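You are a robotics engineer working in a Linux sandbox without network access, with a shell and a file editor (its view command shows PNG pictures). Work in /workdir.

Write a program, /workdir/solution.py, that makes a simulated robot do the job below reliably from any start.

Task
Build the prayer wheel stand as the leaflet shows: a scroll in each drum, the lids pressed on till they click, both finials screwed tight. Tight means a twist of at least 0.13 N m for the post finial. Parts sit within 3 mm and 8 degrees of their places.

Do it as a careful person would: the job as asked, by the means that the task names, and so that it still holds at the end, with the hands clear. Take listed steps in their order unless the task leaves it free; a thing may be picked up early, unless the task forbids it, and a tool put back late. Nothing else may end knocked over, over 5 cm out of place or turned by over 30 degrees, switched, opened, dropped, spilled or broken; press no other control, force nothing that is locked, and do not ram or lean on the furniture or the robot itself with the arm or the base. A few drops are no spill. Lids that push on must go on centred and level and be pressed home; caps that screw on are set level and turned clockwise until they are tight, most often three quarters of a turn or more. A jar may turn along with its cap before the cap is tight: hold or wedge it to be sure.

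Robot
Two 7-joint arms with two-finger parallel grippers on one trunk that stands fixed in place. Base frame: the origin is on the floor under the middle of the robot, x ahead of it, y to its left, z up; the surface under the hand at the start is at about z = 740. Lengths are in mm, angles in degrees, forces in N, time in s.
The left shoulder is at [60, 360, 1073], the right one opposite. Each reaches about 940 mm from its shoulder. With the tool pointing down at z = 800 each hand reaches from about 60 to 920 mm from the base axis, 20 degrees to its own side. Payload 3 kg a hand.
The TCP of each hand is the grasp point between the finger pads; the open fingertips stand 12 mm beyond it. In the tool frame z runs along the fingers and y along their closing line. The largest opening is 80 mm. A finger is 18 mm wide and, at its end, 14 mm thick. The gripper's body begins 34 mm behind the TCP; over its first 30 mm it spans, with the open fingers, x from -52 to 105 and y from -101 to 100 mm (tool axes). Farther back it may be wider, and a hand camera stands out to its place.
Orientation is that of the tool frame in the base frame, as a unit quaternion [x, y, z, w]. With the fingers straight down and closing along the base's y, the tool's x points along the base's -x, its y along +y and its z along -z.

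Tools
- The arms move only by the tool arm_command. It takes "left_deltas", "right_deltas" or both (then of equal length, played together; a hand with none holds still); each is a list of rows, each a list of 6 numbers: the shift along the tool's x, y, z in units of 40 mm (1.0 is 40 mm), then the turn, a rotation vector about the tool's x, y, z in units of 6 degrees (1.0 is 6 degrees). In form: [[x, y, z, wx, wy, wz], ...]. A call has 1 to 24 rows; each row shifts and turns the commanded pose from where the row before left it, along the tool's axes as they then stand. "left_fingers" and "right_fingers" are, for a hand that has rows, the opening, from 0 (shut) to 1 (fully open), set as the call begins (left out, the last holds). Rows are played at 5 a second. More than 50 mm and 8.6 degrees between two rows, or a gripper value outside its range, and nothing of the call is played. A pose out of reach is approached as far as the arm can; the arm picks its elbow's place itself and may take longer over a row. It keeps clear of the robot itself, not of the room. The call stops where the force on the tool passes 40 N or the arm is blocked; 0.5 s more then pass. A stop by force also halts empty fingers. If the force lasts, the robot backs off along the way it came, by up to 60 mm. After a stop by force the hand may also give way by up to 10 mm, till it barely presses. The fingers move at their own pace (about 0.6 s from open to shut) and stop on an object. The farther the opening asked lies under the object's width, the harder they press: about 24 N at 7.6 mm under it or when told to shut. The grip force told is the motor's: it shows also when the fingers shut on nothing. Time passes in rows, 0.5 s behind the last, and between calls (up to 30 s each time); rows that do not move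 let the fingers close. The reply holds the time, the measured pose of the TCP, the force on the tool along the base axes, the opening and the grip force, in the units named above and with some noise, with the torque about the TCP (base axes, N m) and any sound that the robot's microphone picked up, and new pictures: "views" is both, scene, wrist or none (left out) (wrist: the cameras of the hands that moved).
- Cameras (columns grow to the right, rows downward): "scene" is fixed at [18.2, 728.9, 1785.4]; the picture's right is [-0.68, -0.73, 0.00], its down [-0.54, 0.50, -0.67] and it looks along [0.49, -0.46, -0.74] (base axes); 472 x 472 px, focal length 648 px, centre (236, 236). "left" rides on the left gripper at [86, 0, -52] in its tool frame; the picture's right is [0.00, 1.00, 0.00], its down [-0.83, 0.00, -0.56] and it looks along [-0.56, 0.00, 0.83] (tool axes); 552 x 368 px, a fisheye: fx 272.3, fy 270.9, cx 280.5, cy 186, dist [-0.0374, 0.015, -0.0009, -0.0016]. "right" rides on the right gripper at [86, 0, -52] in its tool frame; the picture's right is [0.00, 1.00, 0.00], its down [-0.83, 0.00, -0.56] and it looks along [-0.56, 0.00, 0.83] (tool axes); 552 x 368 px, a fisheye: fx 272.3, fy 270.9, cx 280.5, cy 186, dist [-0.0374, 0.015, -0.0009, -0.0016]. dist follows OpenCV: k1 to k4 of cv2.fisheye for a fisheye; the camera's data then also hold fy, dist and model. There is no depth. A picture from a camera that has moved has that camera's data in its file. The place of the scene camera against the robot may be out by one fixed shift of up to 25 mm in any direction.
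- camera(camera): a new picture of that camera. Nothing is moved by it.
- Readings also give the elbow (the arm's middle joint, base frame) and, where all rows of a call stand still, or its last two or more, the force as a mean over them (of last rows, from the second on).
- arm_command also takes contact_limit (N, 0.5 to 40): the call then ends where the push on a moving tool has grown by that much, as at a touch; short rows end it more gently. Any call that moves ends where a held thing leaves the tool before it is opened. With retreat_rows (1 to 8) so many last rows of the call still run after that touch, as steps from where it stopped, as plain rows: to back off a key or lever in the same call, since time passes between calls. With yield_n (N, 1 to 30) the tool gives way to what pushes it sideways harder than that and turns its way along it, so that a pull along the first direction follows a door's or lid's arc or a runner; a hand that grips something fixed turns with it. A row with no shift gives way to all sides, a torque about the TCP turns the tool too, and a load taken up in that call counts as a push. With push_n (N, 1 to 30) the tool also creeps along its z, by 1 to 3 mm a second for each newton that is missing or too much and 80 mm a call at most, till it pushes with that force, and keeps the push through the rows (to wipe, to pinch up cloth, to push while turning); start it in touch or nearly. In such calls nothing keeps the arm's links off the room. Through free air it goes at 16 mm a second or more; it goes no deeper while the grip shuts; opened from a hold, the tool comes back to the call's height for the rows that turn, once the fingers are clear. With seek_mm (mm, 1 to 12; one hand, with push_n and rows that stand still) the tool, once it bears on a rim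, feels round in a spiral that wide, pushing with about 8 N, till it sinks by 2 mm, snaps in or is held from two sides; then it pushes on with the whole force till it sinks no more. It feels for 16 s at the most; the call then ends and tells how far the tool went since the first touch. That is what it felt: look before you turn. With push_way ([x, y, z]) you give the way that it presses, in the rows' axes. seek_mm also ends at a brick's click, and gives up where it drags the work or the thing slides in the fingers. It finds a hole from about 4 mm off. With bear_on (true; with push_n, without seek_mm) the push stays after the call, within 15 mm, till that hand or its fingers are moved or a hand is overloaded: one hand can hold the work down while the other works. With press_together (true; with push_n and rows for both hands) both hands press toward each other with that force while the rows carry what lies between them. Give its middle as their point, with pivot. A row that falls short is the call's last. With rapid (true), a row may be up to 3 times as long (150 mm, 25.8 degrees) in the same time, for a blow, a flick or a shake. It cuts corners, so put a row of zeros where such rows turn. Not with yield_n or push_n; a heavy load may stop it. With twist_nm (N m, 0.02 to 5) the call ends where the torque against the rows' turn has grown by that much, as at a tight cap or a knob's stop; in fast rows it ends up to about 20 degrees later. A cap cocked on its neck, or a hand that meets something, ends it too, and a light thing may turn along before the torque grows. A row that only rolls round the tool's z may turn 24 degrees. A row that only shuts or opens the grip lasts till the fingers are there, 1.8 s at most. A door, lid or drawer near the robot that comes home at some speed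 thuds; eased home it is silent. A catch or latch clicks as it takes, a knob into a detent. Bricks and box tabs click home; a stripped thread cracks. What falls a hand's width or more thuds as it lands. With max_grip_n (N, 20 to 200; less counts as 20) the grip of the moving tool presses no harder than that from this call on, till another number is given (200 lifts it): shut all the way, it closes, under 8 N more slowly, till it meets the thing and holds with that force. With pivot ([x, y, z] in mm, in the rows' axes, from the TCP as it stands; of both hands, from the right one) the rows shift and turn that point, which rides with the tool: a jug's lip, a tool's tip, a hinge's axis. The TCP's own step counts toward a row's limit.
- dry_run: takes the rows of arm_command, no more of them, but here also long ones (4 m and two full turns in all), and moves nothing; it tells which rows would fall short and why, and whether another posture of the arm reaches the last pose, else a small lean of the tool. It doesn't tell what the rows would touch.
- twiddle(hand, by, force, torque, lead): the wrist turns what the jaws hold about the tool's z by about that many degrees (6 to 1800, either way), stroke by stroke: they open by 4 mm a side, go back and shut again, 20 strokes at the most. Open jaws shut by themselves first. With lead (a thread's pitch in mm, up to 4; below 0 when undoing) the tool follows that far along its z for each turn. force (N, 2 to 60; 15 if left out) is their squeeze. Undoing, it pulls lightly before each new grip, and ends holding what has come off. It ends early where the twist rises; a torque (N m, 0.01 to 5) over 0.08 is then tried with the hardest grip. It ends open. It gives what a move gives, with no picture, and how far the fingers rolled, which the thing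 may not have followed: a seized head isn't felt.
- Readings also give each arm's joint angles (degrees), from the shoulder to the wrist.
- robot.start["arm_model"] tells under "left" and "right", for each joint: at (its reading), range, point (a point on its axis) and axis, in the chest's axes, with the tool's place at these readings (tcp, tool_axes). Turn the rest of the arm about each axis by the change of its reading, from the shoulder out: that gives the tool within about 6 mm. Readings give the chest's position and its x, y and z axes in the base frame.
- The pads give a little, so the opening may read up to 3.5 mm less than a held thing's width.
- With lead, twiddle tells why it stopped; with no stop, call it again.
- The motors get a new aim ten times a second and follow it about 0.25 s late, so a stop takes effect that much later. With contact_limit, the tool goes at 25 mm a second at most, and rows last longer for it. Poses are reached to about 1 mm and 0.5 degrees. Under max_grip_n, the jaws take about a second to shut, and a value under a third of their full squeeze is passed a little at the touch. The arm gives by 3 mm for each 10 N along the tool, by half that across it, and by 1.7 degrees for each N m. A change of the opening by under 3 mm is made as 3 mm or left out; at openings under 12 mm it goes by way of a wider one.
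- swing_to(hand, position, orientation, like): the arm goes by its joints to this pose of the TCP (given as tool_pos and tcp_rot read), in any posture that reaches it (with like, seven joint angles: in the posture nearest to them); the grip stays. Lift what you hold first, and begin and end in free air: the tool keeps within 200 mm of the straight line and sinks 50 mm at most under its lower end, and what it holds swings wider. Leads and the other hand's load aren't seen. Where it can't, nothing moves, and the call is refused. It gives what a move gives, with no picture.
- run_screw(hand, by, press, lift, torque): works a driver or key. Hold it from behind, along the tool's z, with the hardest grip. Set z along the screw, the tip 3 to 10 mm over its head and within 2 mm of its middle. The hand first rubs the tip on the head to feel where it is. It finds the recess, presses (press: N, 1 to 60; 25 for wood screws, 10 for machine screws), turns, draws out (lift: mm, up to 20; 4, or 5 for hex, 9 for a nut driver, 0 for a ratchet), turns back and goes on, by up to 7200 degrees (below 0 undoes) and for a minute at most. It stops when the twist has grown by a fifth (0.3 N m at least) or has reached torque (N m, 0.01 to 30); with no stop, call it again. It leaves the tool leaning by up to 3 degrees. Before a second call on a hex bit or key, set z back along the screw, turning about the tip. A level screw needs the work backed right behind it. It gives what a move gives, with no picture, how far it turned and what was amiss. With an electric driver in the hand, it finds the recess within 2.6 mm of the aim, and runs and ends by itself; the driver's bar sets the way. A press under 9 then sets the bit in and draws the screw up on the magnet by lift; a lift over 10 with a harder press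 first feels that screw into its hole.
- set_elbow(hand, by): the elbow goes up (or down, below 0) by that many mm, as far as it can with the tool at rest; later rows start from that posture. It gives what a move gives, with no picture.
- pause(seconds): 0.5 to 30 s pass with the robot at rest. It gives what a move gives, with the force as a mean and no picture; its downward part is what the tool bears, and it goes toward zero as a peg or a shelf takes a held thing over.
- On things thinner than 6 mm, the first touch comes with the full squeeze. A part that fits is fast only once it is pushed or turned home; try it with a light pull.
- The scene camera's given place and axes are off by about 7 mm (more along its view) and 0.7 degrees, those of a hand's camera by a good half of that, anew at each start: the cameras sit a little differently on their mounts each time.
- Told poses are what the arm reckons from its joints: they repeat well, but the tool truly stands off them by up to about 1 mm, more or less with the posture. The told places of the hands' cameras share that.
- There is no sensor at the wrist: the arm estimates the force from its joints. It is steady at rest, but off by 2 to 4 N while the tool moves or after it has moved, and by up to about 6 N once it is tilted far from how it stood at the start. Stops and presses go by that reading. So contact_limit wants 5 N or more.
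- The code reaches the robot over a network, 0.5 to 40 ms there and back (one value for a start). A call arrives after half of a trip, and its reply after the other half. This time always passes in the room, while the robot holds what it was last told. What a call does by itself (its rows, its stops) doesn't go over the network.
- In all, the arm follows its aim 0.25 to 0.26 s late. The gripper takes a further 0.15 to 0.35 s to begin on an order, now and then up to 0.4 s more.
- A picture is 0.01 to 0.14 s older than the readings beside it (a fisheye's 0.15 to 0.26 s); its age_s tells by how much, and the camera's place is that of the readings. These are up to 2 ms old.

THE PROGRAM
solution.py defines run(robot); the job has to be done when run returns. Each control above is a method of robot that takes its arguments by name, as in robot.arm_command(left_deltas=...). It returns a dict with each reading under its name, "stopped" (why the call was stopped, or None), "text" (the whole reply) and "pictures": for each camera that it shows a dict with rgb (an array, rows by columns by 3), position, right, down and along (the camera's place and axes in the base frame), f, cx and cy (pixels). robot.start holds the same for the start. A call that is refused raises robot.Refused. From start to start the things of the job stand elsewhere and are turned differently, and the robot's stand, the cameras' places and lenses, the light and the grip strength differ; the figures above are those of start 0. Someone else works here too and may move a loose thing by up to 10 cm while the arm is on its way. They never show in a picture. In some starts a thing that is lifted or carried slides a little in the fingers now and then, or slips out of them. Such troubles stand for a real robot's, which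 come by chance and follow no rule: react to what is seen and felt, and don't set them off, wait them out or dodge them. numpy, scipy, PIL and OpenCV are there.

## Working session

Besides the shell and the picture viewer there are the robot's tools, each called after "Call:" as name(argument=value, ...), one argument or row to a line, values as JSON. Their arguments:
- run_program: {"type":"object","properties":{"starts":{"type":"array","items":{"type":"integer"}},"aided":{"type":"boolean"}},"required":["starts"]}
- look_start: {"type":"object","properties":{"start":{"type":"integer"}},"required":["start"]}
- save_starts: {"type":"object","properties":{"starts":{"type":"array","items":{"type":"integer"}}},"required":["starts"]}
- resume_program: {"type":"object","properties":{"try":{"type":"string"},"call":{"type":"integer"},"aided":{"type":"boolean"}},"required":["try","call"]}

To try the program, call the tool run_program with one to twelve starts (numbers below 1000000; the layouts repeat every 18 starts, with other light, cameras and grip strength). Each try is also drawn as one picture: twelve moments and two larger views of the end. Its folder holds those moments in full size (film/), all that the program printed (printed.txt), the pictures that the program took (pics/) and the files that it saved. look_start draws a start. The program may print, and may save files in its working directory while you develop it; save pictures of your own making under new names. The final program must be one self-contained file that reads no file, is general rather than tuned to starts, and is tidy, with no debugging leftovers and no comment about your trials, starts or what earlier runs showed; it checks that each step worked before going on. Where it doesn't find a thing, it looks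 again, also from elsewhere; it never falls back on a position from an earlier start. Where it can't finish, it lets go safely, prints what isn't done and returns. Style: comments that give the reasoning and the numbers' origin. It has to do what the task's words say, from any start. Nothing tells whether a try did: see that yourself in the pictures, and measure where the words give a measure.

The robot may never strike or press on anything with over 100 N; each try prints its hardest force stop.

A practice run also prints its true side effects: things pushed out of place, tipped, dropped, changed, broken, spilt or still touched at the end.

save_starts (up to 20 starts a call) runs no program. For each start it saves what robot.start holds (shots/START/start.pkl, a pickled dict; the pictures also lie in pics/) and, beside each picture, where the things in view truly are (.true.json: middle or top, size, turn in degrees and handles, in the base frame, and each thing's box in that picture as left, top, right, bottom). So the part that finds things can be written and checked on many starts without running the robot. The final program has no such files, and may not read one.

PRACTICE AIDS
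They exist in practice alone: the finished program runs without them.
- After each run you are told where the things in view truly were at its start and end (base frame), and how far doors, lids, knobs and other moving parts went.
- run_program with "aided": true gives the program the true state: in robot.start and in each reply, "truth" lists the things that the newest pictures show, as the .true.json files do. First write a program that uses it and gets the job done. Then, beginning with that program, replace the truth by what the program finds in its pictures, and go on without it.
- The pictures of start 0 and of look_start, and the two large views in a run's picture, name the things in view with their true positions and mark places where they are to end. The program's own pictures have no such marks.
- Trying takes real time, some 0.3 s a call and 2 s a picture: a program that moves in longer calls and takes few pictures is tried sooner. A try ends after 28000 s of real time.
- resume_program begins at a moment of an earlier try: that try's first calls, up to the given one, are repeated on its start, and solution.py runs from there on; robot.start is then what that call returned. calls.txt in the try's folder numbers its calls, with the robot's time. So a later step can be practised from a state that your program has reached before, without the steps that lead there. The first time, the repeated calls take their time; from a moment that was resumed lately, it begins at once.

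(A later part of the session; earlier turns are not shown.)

Call:
run_program(
  starts=[114,115,116,117,118,119],
)

```text
start 114: the program ran to its end; ended at 1083 s after 409 calls; force stops 0; side effects: none; picture: runs/035_start114/film.png
truly, at the start (base frame, mm): shell bearing ring middle [514.0, -128.0, 744.0], turned -84.0 degrees; blue prayer drum middle [686.0, 534.0, 765.0], turned 80.0 degrees; mantra scroll middle [726.0, 374.0, 760.0], turned 137.0 degrees; shell bearing ring middle [487.0, -214.0, 744.0], turned 57.0 degrees; red prayer drum middle [619.0, 373.0, 765.0], turned -165.0 degrees; mantra scroll middle [447.0, 322.0, 760.0], turned 140.0 degrees; shell bearing ring middle [572.0, 144.0, 744.0], turned -119.0 degrees; green prayer drum middle [756.0, 270.0, 765.0], turned -87.0 degrees; mantra scroll middle [541.0, 454.0, 760.0], turned 179.0 degrees; top beam middle [513.0, 180.0, 747.0], turned -92.0 degrees; drum lid middle [854.0, -228.0, 753.0], turned -148.0 degrees; drum lid middle [760.0, 45.0, 753.0], turned -145.0 degrees; drum lid middle [732.0, -55.0, 753.0], turned 137.0 degrees; post finial middle [598.0, -265.0, 753.0], turned 65.0 degrees; post finial middle [526.0, -39.0, 753.0], turned -112.0 degrees; wheel stand base middle [650.0, 150.0, 805.0], turned -90.0 degrees
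truly, at the end (base frame, mm): blue prayer drum middle [647.0, 220.0, 796.0], turned 14.0 degrees; red prayer drum middle [646.0, 148.0, 796.0], turned 142.0 degrees; green prayer drum middle [645.0, 76.0, 796.0], turned -48.0 degrees; top beam middle [646.0, 148.0, 853.0], turned -91.0 degrees; drum lid middle [645.0, 76.0, 829.0], turned -88.0 degrees; drum lid middle [647.0, 220.0, 829.0], turned 95.0 degrees; drum lid middle [646.0, 148.0, 829.0], turned -156.0 degrees; post finial middle [648.0, 272.0, 878.0], turned -138.0 degrees; post finial middle [643.0, 22.0, 878.0], turned 134.0 degrees; wheel stand base middle [645.0, 147.0, 805.0], turned -91.0 degrees
Mounted the ring.
Mounted the ring.
Mounted the ring.
Mounted the blue drum.
Mounted the red drum.
Mounted the green drum.
Mounted the scroll.
Mounted the scroll.
Mounted the scroll.
Mounted the lid.
Mounted the lid.
Mounted the lid.
Mounted the beam.
Mounted the finial.
Mounted the finial.
The stand is built.

start 115: the program ran to its end; ended at 1582 s after 697 calls; force stops 1, the hardest at 40 N; side effects: none; picture: runs/035_start115/film.png
truly, at the start (base frame, mm): shell bearing ring middle [568.0, 145.0, 744.0], turned 24.0 degrees; blue prayer drum middle [852.0, 343.0, 765.0], turned 128.0 degrees; mantra scroll middle [706.0, 441.0, 760.0], turned 19.0 degrees; shell bearing ring middle [811.0, -200.0, 744.0], turned 91.0 degrees; red prayer drum middle [703.0, 309.0, 765.0], turned -92.0 degrees; mantra scroll middle [793.0, 485.0, 760.0], turned -125.0 degrees; shell bearing ring middle [863.0, -208.0, 744.0], turned 47.0 degrees; green prayer drum middle [583.0, 324.0, 765.0], turned 46.0 degrees; mantra scroll middle [839.0, 255.0, 760.0], turned 85.0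 degrees; top beam middle [643.0, 97.0, 747.0], turned 97.0 degrees; drum lid middle [580.0, -217.0, 753.0], turned -155.0 degrees; drum lid middle [569.0, -121.0, 753.0], turned 130.0 degrees; drum lid middle [744.0, -183.0, 753.0], turned -16.0 degrees; post finial middle [851.0, 3.0, 753.0], turned -73.0 degrees; post finial middle [607.0, -328.0, 753.0], turned -149.0 degrees; wheel stand base middle [750.0, 100.0, 805.0], turned -90.0 degrees
truly, at the end (base frame, mm): blue prayer drum middle [749.0, 172.0, 796.0], turned -175.0 degrees; shell bearing ring middle [750.0, 100.0, 766.0], turned 0.0 degrees; red prayer drum middle [750.0, 99.0, 796.0], turned -139.0 degrees; shell bearing ring middle [750.0, 28.0, 766.0], turned -77.0 degrees; green prayer drum middle [750.0, 28.0, 796.0], turned 2.0 degrees; top beam middle [749.0, 100.0, 853.0], turned 91.0 degrees; drum lid middle [749.0, 172.0, 829.0], turned -21.0 degrees; drum lid middle [750.0, 99.0, 829.0], turned 119.0 degrees; drum lid middle [750.0, 28.0, 829.0], turned 22.0 degrees; post finial middle [851.0, 3.0, 753.0], turned -73.0 degrees; post finial middle [748.0, 224.0, 878.0], turned 136.0 degrees; wheel stand base middle [749.0, 99.0, 805.0], turned -90.0 degrees
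Mounted the ring.
Mounted the ring.
Mounted the ring.
Trouble with the blue drum: the left hand was stopped: stopped in row 6 (left hand): the held thing left the tool; the commanded pose is now the measured one.
Mounted the blue drum.
Mounted the red drum.
Mounted the green drum.
Mounted the scroll.
Mounted the scroll.
Mounted the scroll.
Mounted the lid.
Mounted the lid.
Mounted the lid.
Trouble with the beam: the beam is not seen in its place.
Mounted the beam.
Mounted the finial.
Trouble with the finial: no finial can be taken.
Trouble with the finial: no finial can be taken.
Trouble with the finial: no finial can be taken.
Trouble with the finial: no finial can be taken.
Trouble with the finial: no finial can be taken.
Not mounted: finial.

start 116: the program ran to its end; ended at 1111 s after 431 calls; force stops 0; side effects: none; picture: runs/035_start116/film.png
truly, at the start (base frame, mm): shell bearing ring middle [738.0, -61.0, 744.0], turned -19.0 degrees; blue prayer drum middle [603.0, 316.0, 765.0], turned -93.0 degrees; mantra scroll middle [825.0, 224.0, 760.0], turned 48.0 degrees; shell bearing ring middle [720.0, -13.0, 744.0], turned -43.0 degrees; red prayer drum middle [592.0, 672.0, 765.0], turned 91.0 degrees; mantra scroll middle [738.0, 516.0, 760.0], turned 150.0 degrees; shell bearing ring middle [668.0, 0.0, 744.0], turned 129.0 degrees; green prayer drum middle [585.0, 520.0, 765.0], turned -18.0 degrees; mantra scroll middle [907.0, 594.0, 760.0], turned 9.0 degrees; top beam middle [510.0, 262.0, 747.0], turned -87.0 degrees; drum lid middle [600.0, 178.0, 753.0], turned -174.0 degrees; drum lid middle [558.0, -80.0, 753.0], turned 94.0 degrees; drum lid middle [720.0, -195.0, 753.0], turned -145.0 degrees; post finial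 middle [788.0, -23.0, 753.0], turned -83.0 degrees; post finial middle [687.0, -101.0, 753.0], turned -63.0 degrees; wheel stand base middle [700.0, 200.0, 805.0], turned -90.0 degrees
truly, at the end (base frame, mm): blue prayer drum middle [697.0, 268.0, 796.0], turned -139.0 degrees; red prayer drum middle [697.0, 196.0, 796.0], turned 12.0 degrees; green prayer drum middle [697.0, 125.0, 796.0], turned -83.0 degrees; top beam middle [696.0, 195.0, 853.0], turned -90.0 degrees; drum lid middle [697.0, 196.0, 829.0], turned 112.0 degrees; drum lid middle [697.0, 268.0, 829.0], turned 83.0 degrees; drum lid middle [697.0, 125.0, 829.0], turned -157.0 degrees; post finial middle [696.0, 71.0, 878.0], turned -162.0 degrees; post finial middle [696.0, 321.0, 878.0], turned 148.0 degrees; wheel stand base middle [696.0, 196.0, 805.0], turned -90.0 degrees
Mounted the ring.
Mounted the ring.
Mounted the ring.
Mounted the blue drum.
Mounted the red drum.
Mounted the green drum.
Mounted the scroll.
Mounted the scroll.
Mounted the scroll.
Mounted the lid.
Mounted the lid.
Mounted the lid.
Mounted the beam.
Mounted the finial.
Mounted the finial.
The stand is built.

start 117: the program ran to its end; ended at 1332 s after 544 calls; force stops 1, the hardest at 40 N; side effects: none; picture: runs/035_start117/film.png
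truly, at the start (base frame, mm): shell bearing ring middle [780.0, -146.0, 744.0], turned 98.0 degrees; blue prayer drum middle [477.0, 572.0, 765.0], turned 12.0 degrees; mantra scroll middle [641.0, 474.0, 760.0], turned 34.0 degrees; shell bearing ring middle [747.0, 86.0, 744.0], turned -97.0 degrees; red prayer drum middle [785.0, 636.0, 765.0], turned -89.0 degrees; mantra scroll middle [679.0, 553.0, 760.0], turned -49.0 degrees; shell bearing ring middle [835.0, -86.0, 744.0], turned -27.0 degrees; green prayer drum middle [740.0, 200.0, 765.0], turned 94.0 degrees; mantra scroll middle [665.0, 718.0, 760.0], turned 27.0 degrees; top beam middle [512.0, 234.0, 747.0], turned -71.0 degrees; drum lid middle [534.0, 12.0, 753.0], turned 116.0 degrees; drum lid middle [450.0, -11.0, 753.0], turned -85.0 degrees; drum lid middle [729.0, 20.0, 753.0], turned 103.0 degrees; post finial middle [634.0, 17.0, 753.0], turned 180.0 degrees; post finial middle [502.0, -160.0, 753.0], turned -148.0 degrees; wheel stand base middle [650.0, 250.0, 805.0], turned -90.0 degrees
truly, at the end (base frame, mm): blue prayer drum middle [651.0, 322.0, 796.0], turned -62.0 degrees; red prayer drum middle [651.0, 249.0, 796.0], turned -24.0 degrees; green prayer drum middle [651.0, 177.0, 796.0], turned 157.0 degrees; top beam middle [649.0, 249.0, 853.0], turned -90.0 degrees; drum lid middle [651.0, 322.0, 829.0], turned 109.0 degrees; drum lid middle [651.0, 177.0, 829.0], turned -90.0 degrees; drum lid middle [651.0, 249.0, 829.0], turned 49.0 degrees; post finial middle [650.0, 124.0, 878.0], turned 1.0 degrees; post finial middle [649.0, 374.0, 878.0], turned 120.0 degrees; wheel stand base middle [650.0, 249.0, 805.0], turned -90.0 degrees
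Mounted the ring.
Mounted the ring.
Mounted the ring.
Mounted the blue drum.
Mounted the red drum.
Mounted the green drum.
Mounted the scroll.
Mounted the scroll.
Mounted the scroll.
Mounted the lid.
Mounted the lid.
Mounted the lid.
Mounted the beam.
Trouble with the finial: the left hand was stopped: stopped in row 4 (left hand): the held thing left the tool; the commanded pose is now the measured one.
Mounted the finial.
Mounted the finial.
The stand is built.

start 118: the program ran to its end; ended at 1194 s after 463 calls; force stops 0; side effects: none; picture: runs/035_start118/film.png
truly, at the start (base frame, mm): shell bearing ring middle [564.0, 14.0, 744.0], turned 178.0 degrees; blue prayer drum middle [794.0, 473.0, 765.0], turned 48.0 degrees; mantra scroll middle [698.0, 482.0, 760.0], turned 85.0 degrees; shell bearing ring middle [683.0, -342.0, 744.0], turned -88.0 degrees; red prayer drum middle [634.0, 564.0, 765.0], turned -78.0 degrees; mantra scroll middle [757.0, 139.0, 760.0], turned -107.0 degrees; shell bearing ring middle [790.0, -283.0, 744.0], turned -12.0 degrees; green prayer drum middle [492.0, 19.0, 765.0], turned -163.0 degrees; mantra scroll middle [528.0, 482.0, 760.0], turned 151.0 degrees; top beam middle [550.0, 223.0, 747.0], turned -93.0 degrees; drum lid middle [580.0, -155.0, 753.0], turned 10.0 degrees; drum lid middle [557.0, -243.0, 753.0], turned -37.0 degrees; drum lid middle [665.0, -452.0, 753.0], turned -88.0 degrees; post finial middle [523.0, -329.0, 753.0], turned -173.0 degrees; post finial middle [459.0, -315.0, 753.0], turned -109.0 degrees; wheel stand base middle [650.0, 50.0, 805.0], turned -90.0 degrees
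truly, at the end (base frame, mm): blue prayer drum middle [651.0, 123.0, 796.0], turned -13.0 degrees; red prayer drum middle [651.0, 49.0, 796.0], turned -148.0 degrees; green prayer drum middle [650.0, -22.0, 796.0], turned -174.0 degrees; top beam middle [651.0, 51.0, 853.0], turned 90.0 degrees; drum lid middle [651.0, 49.0, 829.0], turned 6.0 degrees; drum lid middle [651.0, 123.0, 829.0], turned 112.0 degrees; drum lid middle [651.0, -22.0, 829.0], turned -24.0 degrees; post finial middle [649.0, -75.0, 878.0], turned 144.0 degrees; post finial middle [652.0, 175.0, 878.0], turned 139.0 degrees; wheel stand base middle [650.0, 50.0, 805.0], turned -91.0 degrees
Mounted the ring.
Mounted the ring.
Mounted the ring.
Mounted the blue drum.
Mounted the red drum.
Mounted the green drum.
Mounted the scroll.
Mounted the scroll.
Mounted the scroll.
Mounted the lid.
Mounted the lid.
Mounted the lid.
Mounted the beam.
Mounted the finial.
Mounted the finial.
The stand is built.

start 119: the program ran to its end; ended at 1067 s after 410 calls; force stops 0; side effects: none; picture: runs/035_start119/film.png
truly, at the start (base frame, mm): shell bearing ring middle [499.0, 160.0, 744.0], turned -29.0 degrees; blue prayer drum middle [533.0, 413.0, 765.0], turned -75.0 degrees; mantra scroll middle [544.0, 546.0, 760.0], turned 96.0 degrees; shell bearing ring middle [485.0, 97.0, 744.0], turned 109.0 degrees; red prayer drum middle [467.0, 318.0, 765.0], turned -47.0 degrees; mantra scroll middle [676.0, 466.0, 760.0], turned -115.0 degrees; shell bearing ring middle [562.0, 102.0, 744.0], turned -10.0 degrees; green prayer drum middle [619.0, 581.0, 765.0], turned -160.0 degrees; mantra scroll middle [780.0, 496.0, 760.0], turned 53.0 degrees; top beam middle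 [785.0, 302.0, 747.0], turned 105.0 degrees; drum lid middle [479.0, -49.0, 753.0], turned -118.0 degrees; drum lid middle [580.0, -127.0, 753.0], turned 119.0 degrees; drum lid middle [754.0, -104.0, 753.0], turned -141.0 degrees; post finial middle [573.0, 185.0, 753.0], turned -105.0 degrees; post finial middle [560.0, -211.0, 753.0], turned 168.0 degrees; wheel stand base middle [650.0, 200.0, 805.0], turned -90.0 degrees
truly, at the end (base frame, mm): blue prayer drum middle [649.0, 272.0, 796.0], turned -129.0 degrees; red prayer drum middle [650.0, 199.0, 796.0], turned -89.0 degrees; green prayer drum middle [649.0, 128.0, 796.0], turned 130.0 degrees; top beam middle [649.0, 200.0, 853.0], turned 90.0 degrees; drum lid middle [650.0, 199.0, 829.0], turned -115.0 degrees; drum lid middle [649.0, 272.0, 829.0], turned 113.0 degrees; drum lid middle [649.0, 128.0, 829.0], turned -112.0 degrees; post finial middle [650.0, 75.0, 878.0], turned 94.0 degrees; post finial middle [648.0, 325.0, 878.0], turned -141.0 degrees; wheel stand base middle [649.0, 200.0, 805.0], turned -90.0 degrees
Mounted the ring.
Mounted the ring.
Mounted the ring.
Mounted the blue drum.
Mounted the red drum.
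Mounted the green drum.
Mounted the scroll.
Mounted the scroll.
Mounted the scroll.
Mounted the lid.
Mounted the lid.
Mounted the lid.
Mounted the beam.
Mounted the finial.
Mounted the finial.
The stand is built.
```

View /workdir/runs/035_start115/film.png

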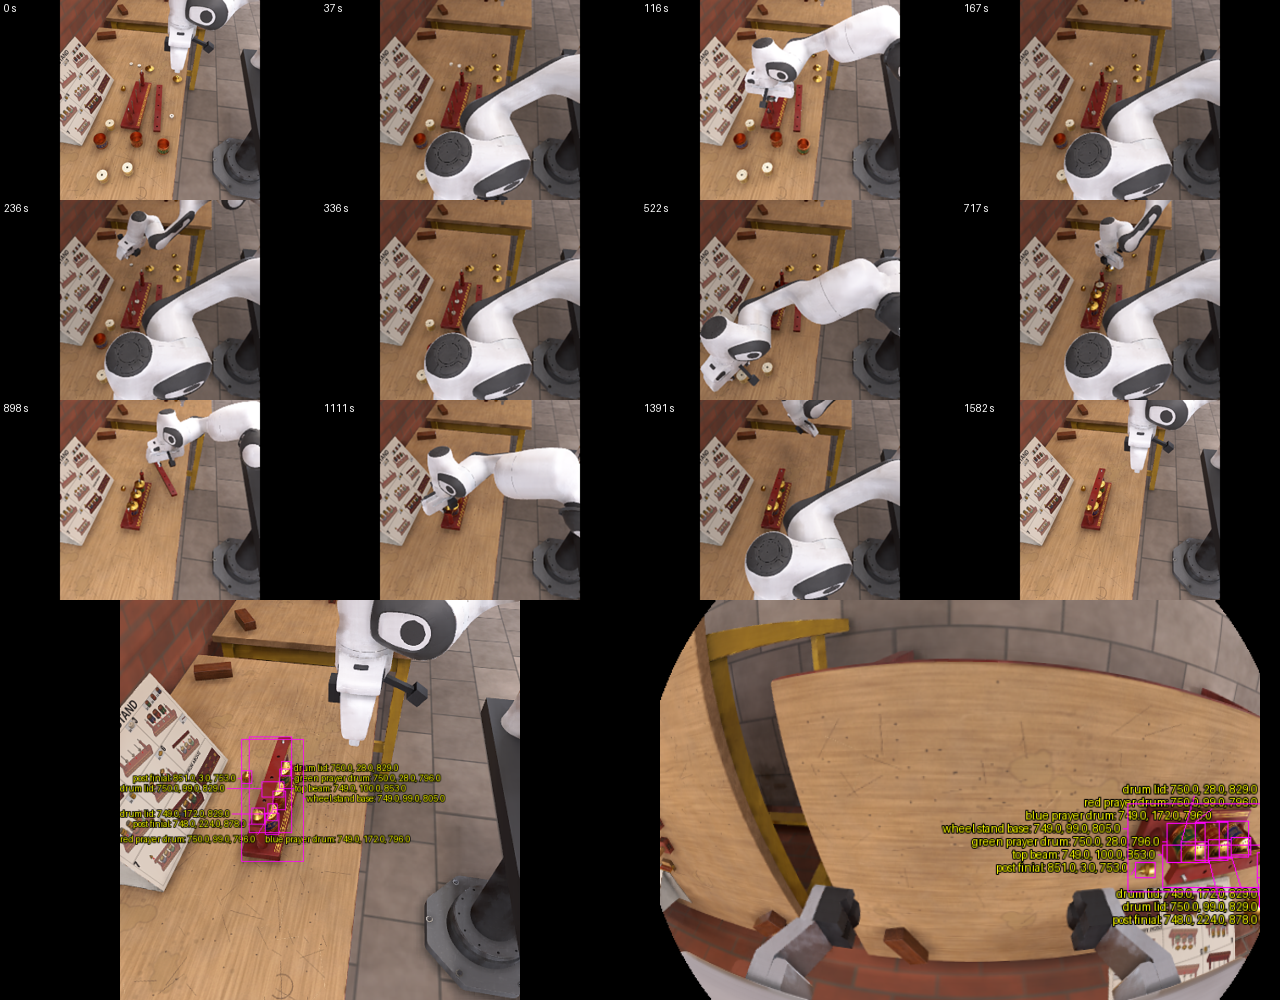

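```bash
cd /workdir && wc -l src/*.py && cat build.sh
```

```text
  154 src/10_motion.py
  168 src/20_view.py
  132 src/25_shapes.py
  134 src/30_parts.py
   80 src/40_plan.py
  226 src/50_find.py
  286 src/60_bench.py
  347 src/70_job.py
    8 src/90_main.py
 1535 total
#!/bin/bash
# ./build.sh            final program;  ./build.sh full|survey   with the dev wrapper
cd /workdir; cat src/*.py > solution.py
if [ -n "$1" ]; then cat dev/wrap.py >> solution.py; echo "MODE='$1'" >> solution.py; fi
python3 -c "exec(open('solution.py').read())" && wc -l solution.py
```

```bash
cd /workdir && cat src/70_job.py src/90_main.py
```

```text
# ---------------------------------------------------------------- the job

# Where the hands look from, as (x, y, z, yaw, lean). These views cover what the arms can reach, differ
# in height and slant as the calibration needs, and keep over the posts and before the leaflet.
SURVEY = {"right": [(590, -130, 990, 0, 0), (700, -100, 960, 90, 0), (700, -330, 930, 90, 0), (620, -330, 900, 45, -30),
                    (600, -200, 970, 0, 0), (600, -380, 950, 0, 0), (600, -280, 890, 0, 25), (620, -200, 930, -75, 0),
                    (600, -280, 890, 0, -30)],
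          "left": [(590, 130, 990, 0, 0), (700, 300, 960, -90, 0), (720, 540, 930, -90, 0), (640, 560, 900, -45, -30),
                   (600, 400, 970, 0, 0), (600, 600, 950, 0, 0), (600, 480, 890, 0, 25), (620, 420, 930, 75, 0),
                   (600, 480, 890, 0, -30)]}
WORKSPACE = (340, -560), (1060, 840)
# A hand waits here, out of the other's way, with these joint angles; they keep the elbow over the arm.
PARK, PARK_JOINTS = (600, 600, 980), [-24, 15, 0, 117, 0, 48, -24]


class Job:
    def __init__(self, robot):
        self.robot = robot
        self.hands = [Hand(robot, name) for name in ("left", "right")]
        self.bench = Bench(self.hands)
        self.grip = self.first_view = self.scene = None
        self.surveys = 0

    # Moving

    def go(self, hand, goal, opening=None):
        """Each leg is a call of its own, so that no corner is cut."""
        route = self.bench.route(hand, goal, max(hand.opening, opening or 0), self.grip)
        for pose, step, fingers in zip(route, (25, 40, 20), (None, opening, None)):
            if np.abs(pose - hand.aim).max() > 1 or fingers:
                hand.move(pose, step=step, opening=fingers)
            if self.grip and self.grip.hand is hand and not self.grip.firm:
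                raise Trouble(f"the {self.grip.kind.name} has slipped out")

    def park(self, hand):
        goal = make_pose(np.multiply(PARK, (1, hand.side, 1)), 0)
        if np.abs(hand.aim - goal).max() > 10:
            self.go(hand, goal)
        if abs(hand.joints[2]) > 25:
            hand.follow(self.robot.swing_to(hand=hand.name, position=goal[:3].tolist(), like=PARK_JOINTS,
                                            orientation=Rotation.from_matrix(tool_axes(goal)).as_quat().tolist()))

    def travel(self, hand, goal, opening=None):
        """The arms work one at a time. An upper arm that has twisted round loses reach, so it is set right first."""
        self.park(self.hands[hand is self.hands[0]])
        if abs(hand.joints[2]) > 60 and not self.grip:
            self.park(hand)
        self.go(hand, goal, opening)

    # Looking

    def view_from(self, hand, pose):
        """A picture from this pose, or from as much nearer to the shoulder as reach and clearance ask."""
        poses = (shifted(pose, share * (hand.shoulder - pose[:3])) for share in np.arange(0, 0.6, 0.02))
        blocks = self.bench.blocks()
        self.travel(hand, next((pose for pose in poses if self.bench.gap(hand, pose, 80, blocks) > 12), hand.aim), 80)
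        return hand.look()

    def survey(self):
        """Finds everything anew. Each survey looks from other places than the one before."""
        bench, views, tables = self.bench, [], []
        shift = min(self.surveys, 1) * 45 * heading(137.5 * self.surveys)
        self.surveys += 1
        if self.surveys > 25:
            raise Trouble("more searching is of no use")
        for hand in reversed(self.hands):
            own = [self.view_from(hand, shifted(make_pose(spot[:3], *spot[3:]), shift)) for spot in SURVEY[hand.name]]
            if bench.stand is None:
                hand.mount, table = calibrate(own)
                tables.append(table)
            views += own
        bench.table = np.mean(tables or bench.table)
        self.scene = scene = TableMap(views, bench.table, *WORKSPACE)
        stand = scene.stand(bench.model, bench.stand)
        if stand is None:
            raise Trouble("the base is not seen")
        bench.stand, bench.leaflet, bench.loose, bench.reserved = stand, bench.leaflet or scene.leaflet(), [], []
        bench.loose = scene.parts(bench.missing, bench.blocks())
        bench.grid, bench.room = scene.grid, scene.room([one for one in bench.blocks() if one[5] < 200])

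    def search(self, hand, point):
        """Looks round a place for parts that are not where they were, and all over the table if need be."""
        bench, easy = self.bench, yaws_for(hand, point, 0, 1)[0]
        yaws = sorted(easy + np.array([-110, 0, 110]), reverse=hand.aim[3] > easy)
        views = [self.view_from(hand, make_pose(at_height(point, bench.table + 140), yaw)) for yaw in yaws]
        bench.loose += TableMap(views, bench.table, point - 180, point + 180).parts(bench.missing, bench.blocks())
        if bench.missing:
            self.survey()

    def find_fallen(self):
        """What the last survey did not find standing on the table is sought once in all other postures.

        The beam needs no such search: it comes to rest flat, and its two faces are alike."""
        scene, self.scene = self.scene, None
        for kind in self.bench.missing if scene else ():
            if kind is not BEAM and (part := scene.fallen(kind, self.bench)):
                self.bench.loose.append(part)

    def locate_stand(self, views, *placed_parts):
        """The base is loose and slides at 3 N, so it is measured anew whenever it matters.

        Past a held part only one end of it may show, which tells its place but hardly its turn."""
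        bench, grip = self.bench, self.grip
        held = [grip.part_at(shifted(view.pose, side * axes_of(view.pose)[:, 1]))  # widened, to keep its edges out
                for view in views for side in (-2.5, 2.5) if grip]
        screens = solids([*bench.mounted, *bench.loose, *placed_parts, *held])
        near, far = (fit(views, STAND, bench.stand, ways(bench.stand, span, span, 0, turning), screens)
                     for span, turning in ((3, 0.2 if grip else 1.5), (20, 7)))
        pose, share = far if far[1] > near[1] + 0.12 else near
        if share < 0.42:  # it shows half of its edges or more; chance gives about a third
            raise Trouble("the base is not where it was")
        bench.stand = pose

    def watch_grip(self, view):
        """A part may slide down or swing between the pads; one picture tells that, but not much finer."""
        grip = self.grip
        part = grip.part_at(view.pose)
        swing = grip.part_at(view.pose + [0, 0, 0, 0, 3, 0]).pose - part.pose
        pose, share = fit([view], grip.kind.model, part.pose, np.vstack([ways(part.pose, 0, 0.5, 12), swing]))
        change = pose - part.pose
        if share > 0.45 and (abs(change[2]) > 1.5 or abs(change[4]) > (0.5 if grip.kind.long else 4)):
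            grip.hold += np.r_[change[:3] @ axes_of(view.pose), change[3:]]

    def seated(self, hand, kind, at):
        """Whether the part is seen in its place: from the front, where the whole stand shows, or from above."""
        bench, seat = self.bench, self.bench.seat(kind, at)
        height = bench.table + max(STUD_TIP, kind.seat + kind.size[2]) + 30
        for point, yaw in (((seat.pose + bench.stand)[:3] / 2, bearing(-bench.front)),
                           (seat.pose[:3], bench.mounting_yaw(hand, seat))):
            view = self.view_from(hand, make_pose(at_height(point, height), yaw))
            self.locate_stand([view], seat)
            seat = bench.seat(kind, at)
            part = measure([view], seat, 1, bench.screens(), rise=3)
            # A ring's height shows poorly from above, but its drum's will tell.
            if part and (kind is RING or abs(part.pose[2] - seat.pose[2]) < 3):
                return True
        return False

    # Handling

    def take(self, pick):
        """Takes the part; False if it was not there, and the plan has to be made anew."""
        bench, hand, part = self.bench, pick.hand, pick.part
        self.travel(hand, shifted(pick.pose, 50 * UP), pick.opening)
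        views, screens = [hand.look()], bench.screens(part)
        seen = measure(views, part, 8, screens) or part.kind.mark and measure(views, part.flipped(pick.yaw), 8, screens)
        if seen:
            pose = (seen.flipped(pick.yaw) if upside_down(views[0], seen) else seen).pose
            change, part.pose = np.abs(pose - part.pose), pose
            cramped = bench.gap(hand, pick.pose, pick.opening, bench.blocks(part)) < 1.5
            if change[4] > 90 or change.max() > 2.5 and cramped:
                return False
            hand.move(shifted(pick.pose, 45 * UP))
            hand.lower(pick.pose)
            if hand.pose[2] < pick.pose[2] + 3:
                hand.fingers(0)
            else:
                hand.failed.append(pick.pose)
        bench.loose.remove(part)
        grip = pick.grip(hand.pose)
        if not (seen and grip.firm and hand.opening < pick.opening - 2):
            hand.fingers(pick.opening)
            self.search(hand, part.middle)
            return False
        self.grip, self.first_view = grip, views[0]
        return True

    def gauge_grip(self):
        """How the part sits in the hand, while the table still gives its height."""
        grip = self.grip
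        view, pose = grip.hand.look(), grip.part_at(grip.hand.pose).pose
        pose = refine([self.first_view, view], grip.kind.model, pose, ways(pose, 2, 1, 0.7, grip.kind.long))[0]
        pose = refine([view], grip.kind.model, pose, ways(pose, 1, 1, 0, grip.kind.long))[0]
        grip.hold = np.r_[(pose - view.pose)[:3] @ axes_of(view.pose), (pose - view.pose)[3:]]

    def let_go(self):
        grip, self.grip = self.grip, None
        grip.hand.fingers(np.clip(grip.hand.opening + 9, grip.opening - 4, 80))

    def set_down(self, pose):
        grip = self.grip
        self.travel(grip.hand, shifted(pose, 25 * UP))
        grip.hand.lower(pose)
        self.bench.loose.append(grip.kind.settled(grip.part_at(grip.hand.pose).pose, self.bench.table))
        self.let_go()

    def shift_base(self, shift):
        """Clears the base's new place, and carries it there by its middle axle, on which it hangs level."""
        bench = self.bench
        for _ in range(12):
            if not (move := bench.first_move(bench.reserve(shift), 1, 3)):
                break
            if self.take(move[0]):
                self.set_down(move[1])
        if bench.reserve(shift):
            raise Trouble("there is no room to shift the base")
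        hand, yaw = bench.mounter(RING, 0.0)
        lookout = make_pose(bench.stand[:3] + (STUD_TIP + 30) * UP, bearing(-bench.front))
        self.locate_stand([self.view_from(hand, lookout)])
        hold = make_pose(bench.stand[:3] + AXLE_TIP * UP, yaw)
        self.travel(hand, shifted(hold, 30 * UP), 24)
        hand.lower(hold)
        hand.fingers(0)
        hand.play([shifted(hold, way) for way in (7 * UP, 7 * UP + shift, shift)], step=4, contact_limit=15)
        hand.fingers(24)
        bench.stand = shifted(bench.stand, (hand.pose - hold)[:3] * [1, 1, 0])
        self.survey()

    def fetch(self):
        """Ends with the next part held from straight above, by a hand that reaches its place."""
        for _ in range(16):
            self.find_fallen()
            pick, landing = self.bench.next_move()
            if self.take(pick):
                if landing is None:
                    return self.gauge_grip()
                self.set_down(landing)
        raise Trouble("it does not get into the hand")

    def thread(self, at):
        """Lowers the held part over its pin, as far as its seat or the gripper allows."""
        bench, grip = self.bench, self.grip
        hand, kind = grip.hand, grip.kind
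        yaw = bench.mounting_yaw(hand, bench.seat(kind, at))

        def over(height):
            seat = bench.seat(kind, at).pose
            return grip.pose_for(make_pose(seat[:3] + (height - kind.seat) * UP, yaw + wrap(seat[3] - yaw, 180)))

        def level():
            return grip.part_at(hand.pose).pose[2] - bench.stand[2]

        for _ in range(3):
            # From straight above the pins hide each other, and the beam hides the base.
            aside = 60 * bench.front - 80 * kind.long * heading(yaw)
            self.travel(hand, shifted(over(kind.pin + 30), aside))
            views = [hand.look()]
            self.watch_grip(views[0])
            self.locate_stand(views)
            self.travel(hand, over(kind.pin + 26))
            hand.lower(over(kind.pin + 6))
            views.append(hand.look())
            self.watch_grip(views[1])
            self.locate_stand(views)
            hand.move(over(kind.pin + 4))
            blocks = np.array(bench.blocks())
            lowest = next((height for height in np.arange(kind.seat, kind.pin + 4)
                           if clearance(hand, over(height), grip.opening, blocks, bench.table) > 1.1), None)
            if lowest is None:
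                raise Trouble(f"there is no room for the {hand.name} hand over the pin")
            hand.lower(over(lowest - 1))
            home = lowest + (7.5 if kind is FINIAL else 3.5)  # a finial stays up on its thread, by 6 mm
            if level() > home:
                hand.push(6, seek_mm=4 if level() > kind.pin - 4 else 2)  # once on its pin, it has little play
                hand.lower(at_height(hand.aim, min(hand.aim[2], over(lowest - 1)[2])))
            if not grip.firm:
                break
            if level() < home:
                return
        raise Trouble(f"the {kind.name} does not go over its pin")

    def press_lid(self, hand, again):
        """Lids take up to about 25 N. One that bears all these pushes in silence a second time was home already."""
        if not any(hand.push(force) for force in (12, 18, 24, 30, 35)) and not again:
            raise Trouble("the lid does not click")

    def screw_finial(self, hand):
        """The thread has a pitch of 1 mm and takes six turns. The wrist's reading runs about 0.04 N m
        ahead of the twist that stays in the thread, so the last stroke asks for well over 0.13."""
        height = hand.aim[2]
        for torque, strokes in ((0.17, (1080,) * 4), (0.22, (40,))):
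            for by in strokes:
                if hand.aim[2] > height + 2:  # the fingers can ride up on the finial's slope
                    hand.lower(at_height(hand.aim, height))
                hand.follow(self.robot.twiddle(hand=hand.name, by=by, force=20, torque=torque, lead=1.0))
                if hand.reply["stopped"]:
                    break
            if torque < 0.2 and "twist" not in (hand.reply["stopped"] or ""):
                raise Trouble("the finial does not get tight")

    def grip_in_place(self, kind, at):
        hand, yaw = self.bench.mounter(kind, at)
        pick = Pick(self.bench.seat(kind, at), hand, yaw)
        self.travel(hand, shifted(pick.pose, 50 * UP), pick.opening)
        hand.lower(pick.pose)
        hand.fingers(0)
        self.grip = pick.grip(pick.pose)
        if not self.grip.firm:
            raise Trouble(f"the {kind.name} is not between the fingers")

    def put_away(self):
        """Sets down what is held, on a free spot of the table."""
        if grip := self.grip:
            if grip.firm:
                part = grip.part_at(grip.hand.pose)
                for pose, _ in self.bench.landings(grip, part, grip.hand.aim[4], self.bench.spots(part)):
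                    return self.set_down(pose)
            self.let_go()

    def do_step(self, kind, at, again):
        bench = self.bench
        if again or bench.stand is None:
            self.put_away()
            self.survey()
        if bench.done == 0 and (shift := bench.freeing_shift()) is not None:
            self.shift_base(shift)
        hand, _ = bench.mounter(kind, at)
        if in_place := again and kind in bench.missing and self.seated(hand, kind, at):
            if kind not in (LID, FINIAL):
                return
            self.grip_in_place(kind, at)
        else:
            self.fetch()
            self.thread(at)
        hand = self.grip.hand
        if kind is LID:
            self.press_lid(hand, in_place)
        if kind is FINIAL:
            self.screw_finial(hand)
        self.let_go()
        if not self.seated(hand, kind, at):
            raise Trouble(f"the {kind.name} is not seen in its place")

    def build(self):
        bench, failures = self.bench, 0
        while bench.done < len(STEPS) and failures < 5:
            kind, at = STEPS[bench.done]
            try:
                self.do_step(kind, at, failures > 0)
            except (Trouble, self.robot.Refused) as trouble:
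                failures += 1
                print(f"Trouble with the {kind.name}: {trouble}.")
            else:
                bench.done, failures = bench.done + 1, 0
                print(f"Mounted the {kind.name}.")

    def finish(self):
        for action in (self.put_away, *(partial(self.park, hand) for hand in self.hands),
                       *(partial(self.go, hand, hand.home) for hand in self.hands)):
            try:
                action()
            except (Trouble, self.robot.Refused) as trouble:
                print(f"While clearing the hands: {trouble}.")
        rest = [kind.name for kind, _ in STEPS[self.bench.done:]]
        print("Not mounted: " + ", ".join(rest) + "." if rest else "The stand is built.")


def run(robot):
    job = Job(robot)
    try:
        job.build()
    finally:
        job.finish()
```

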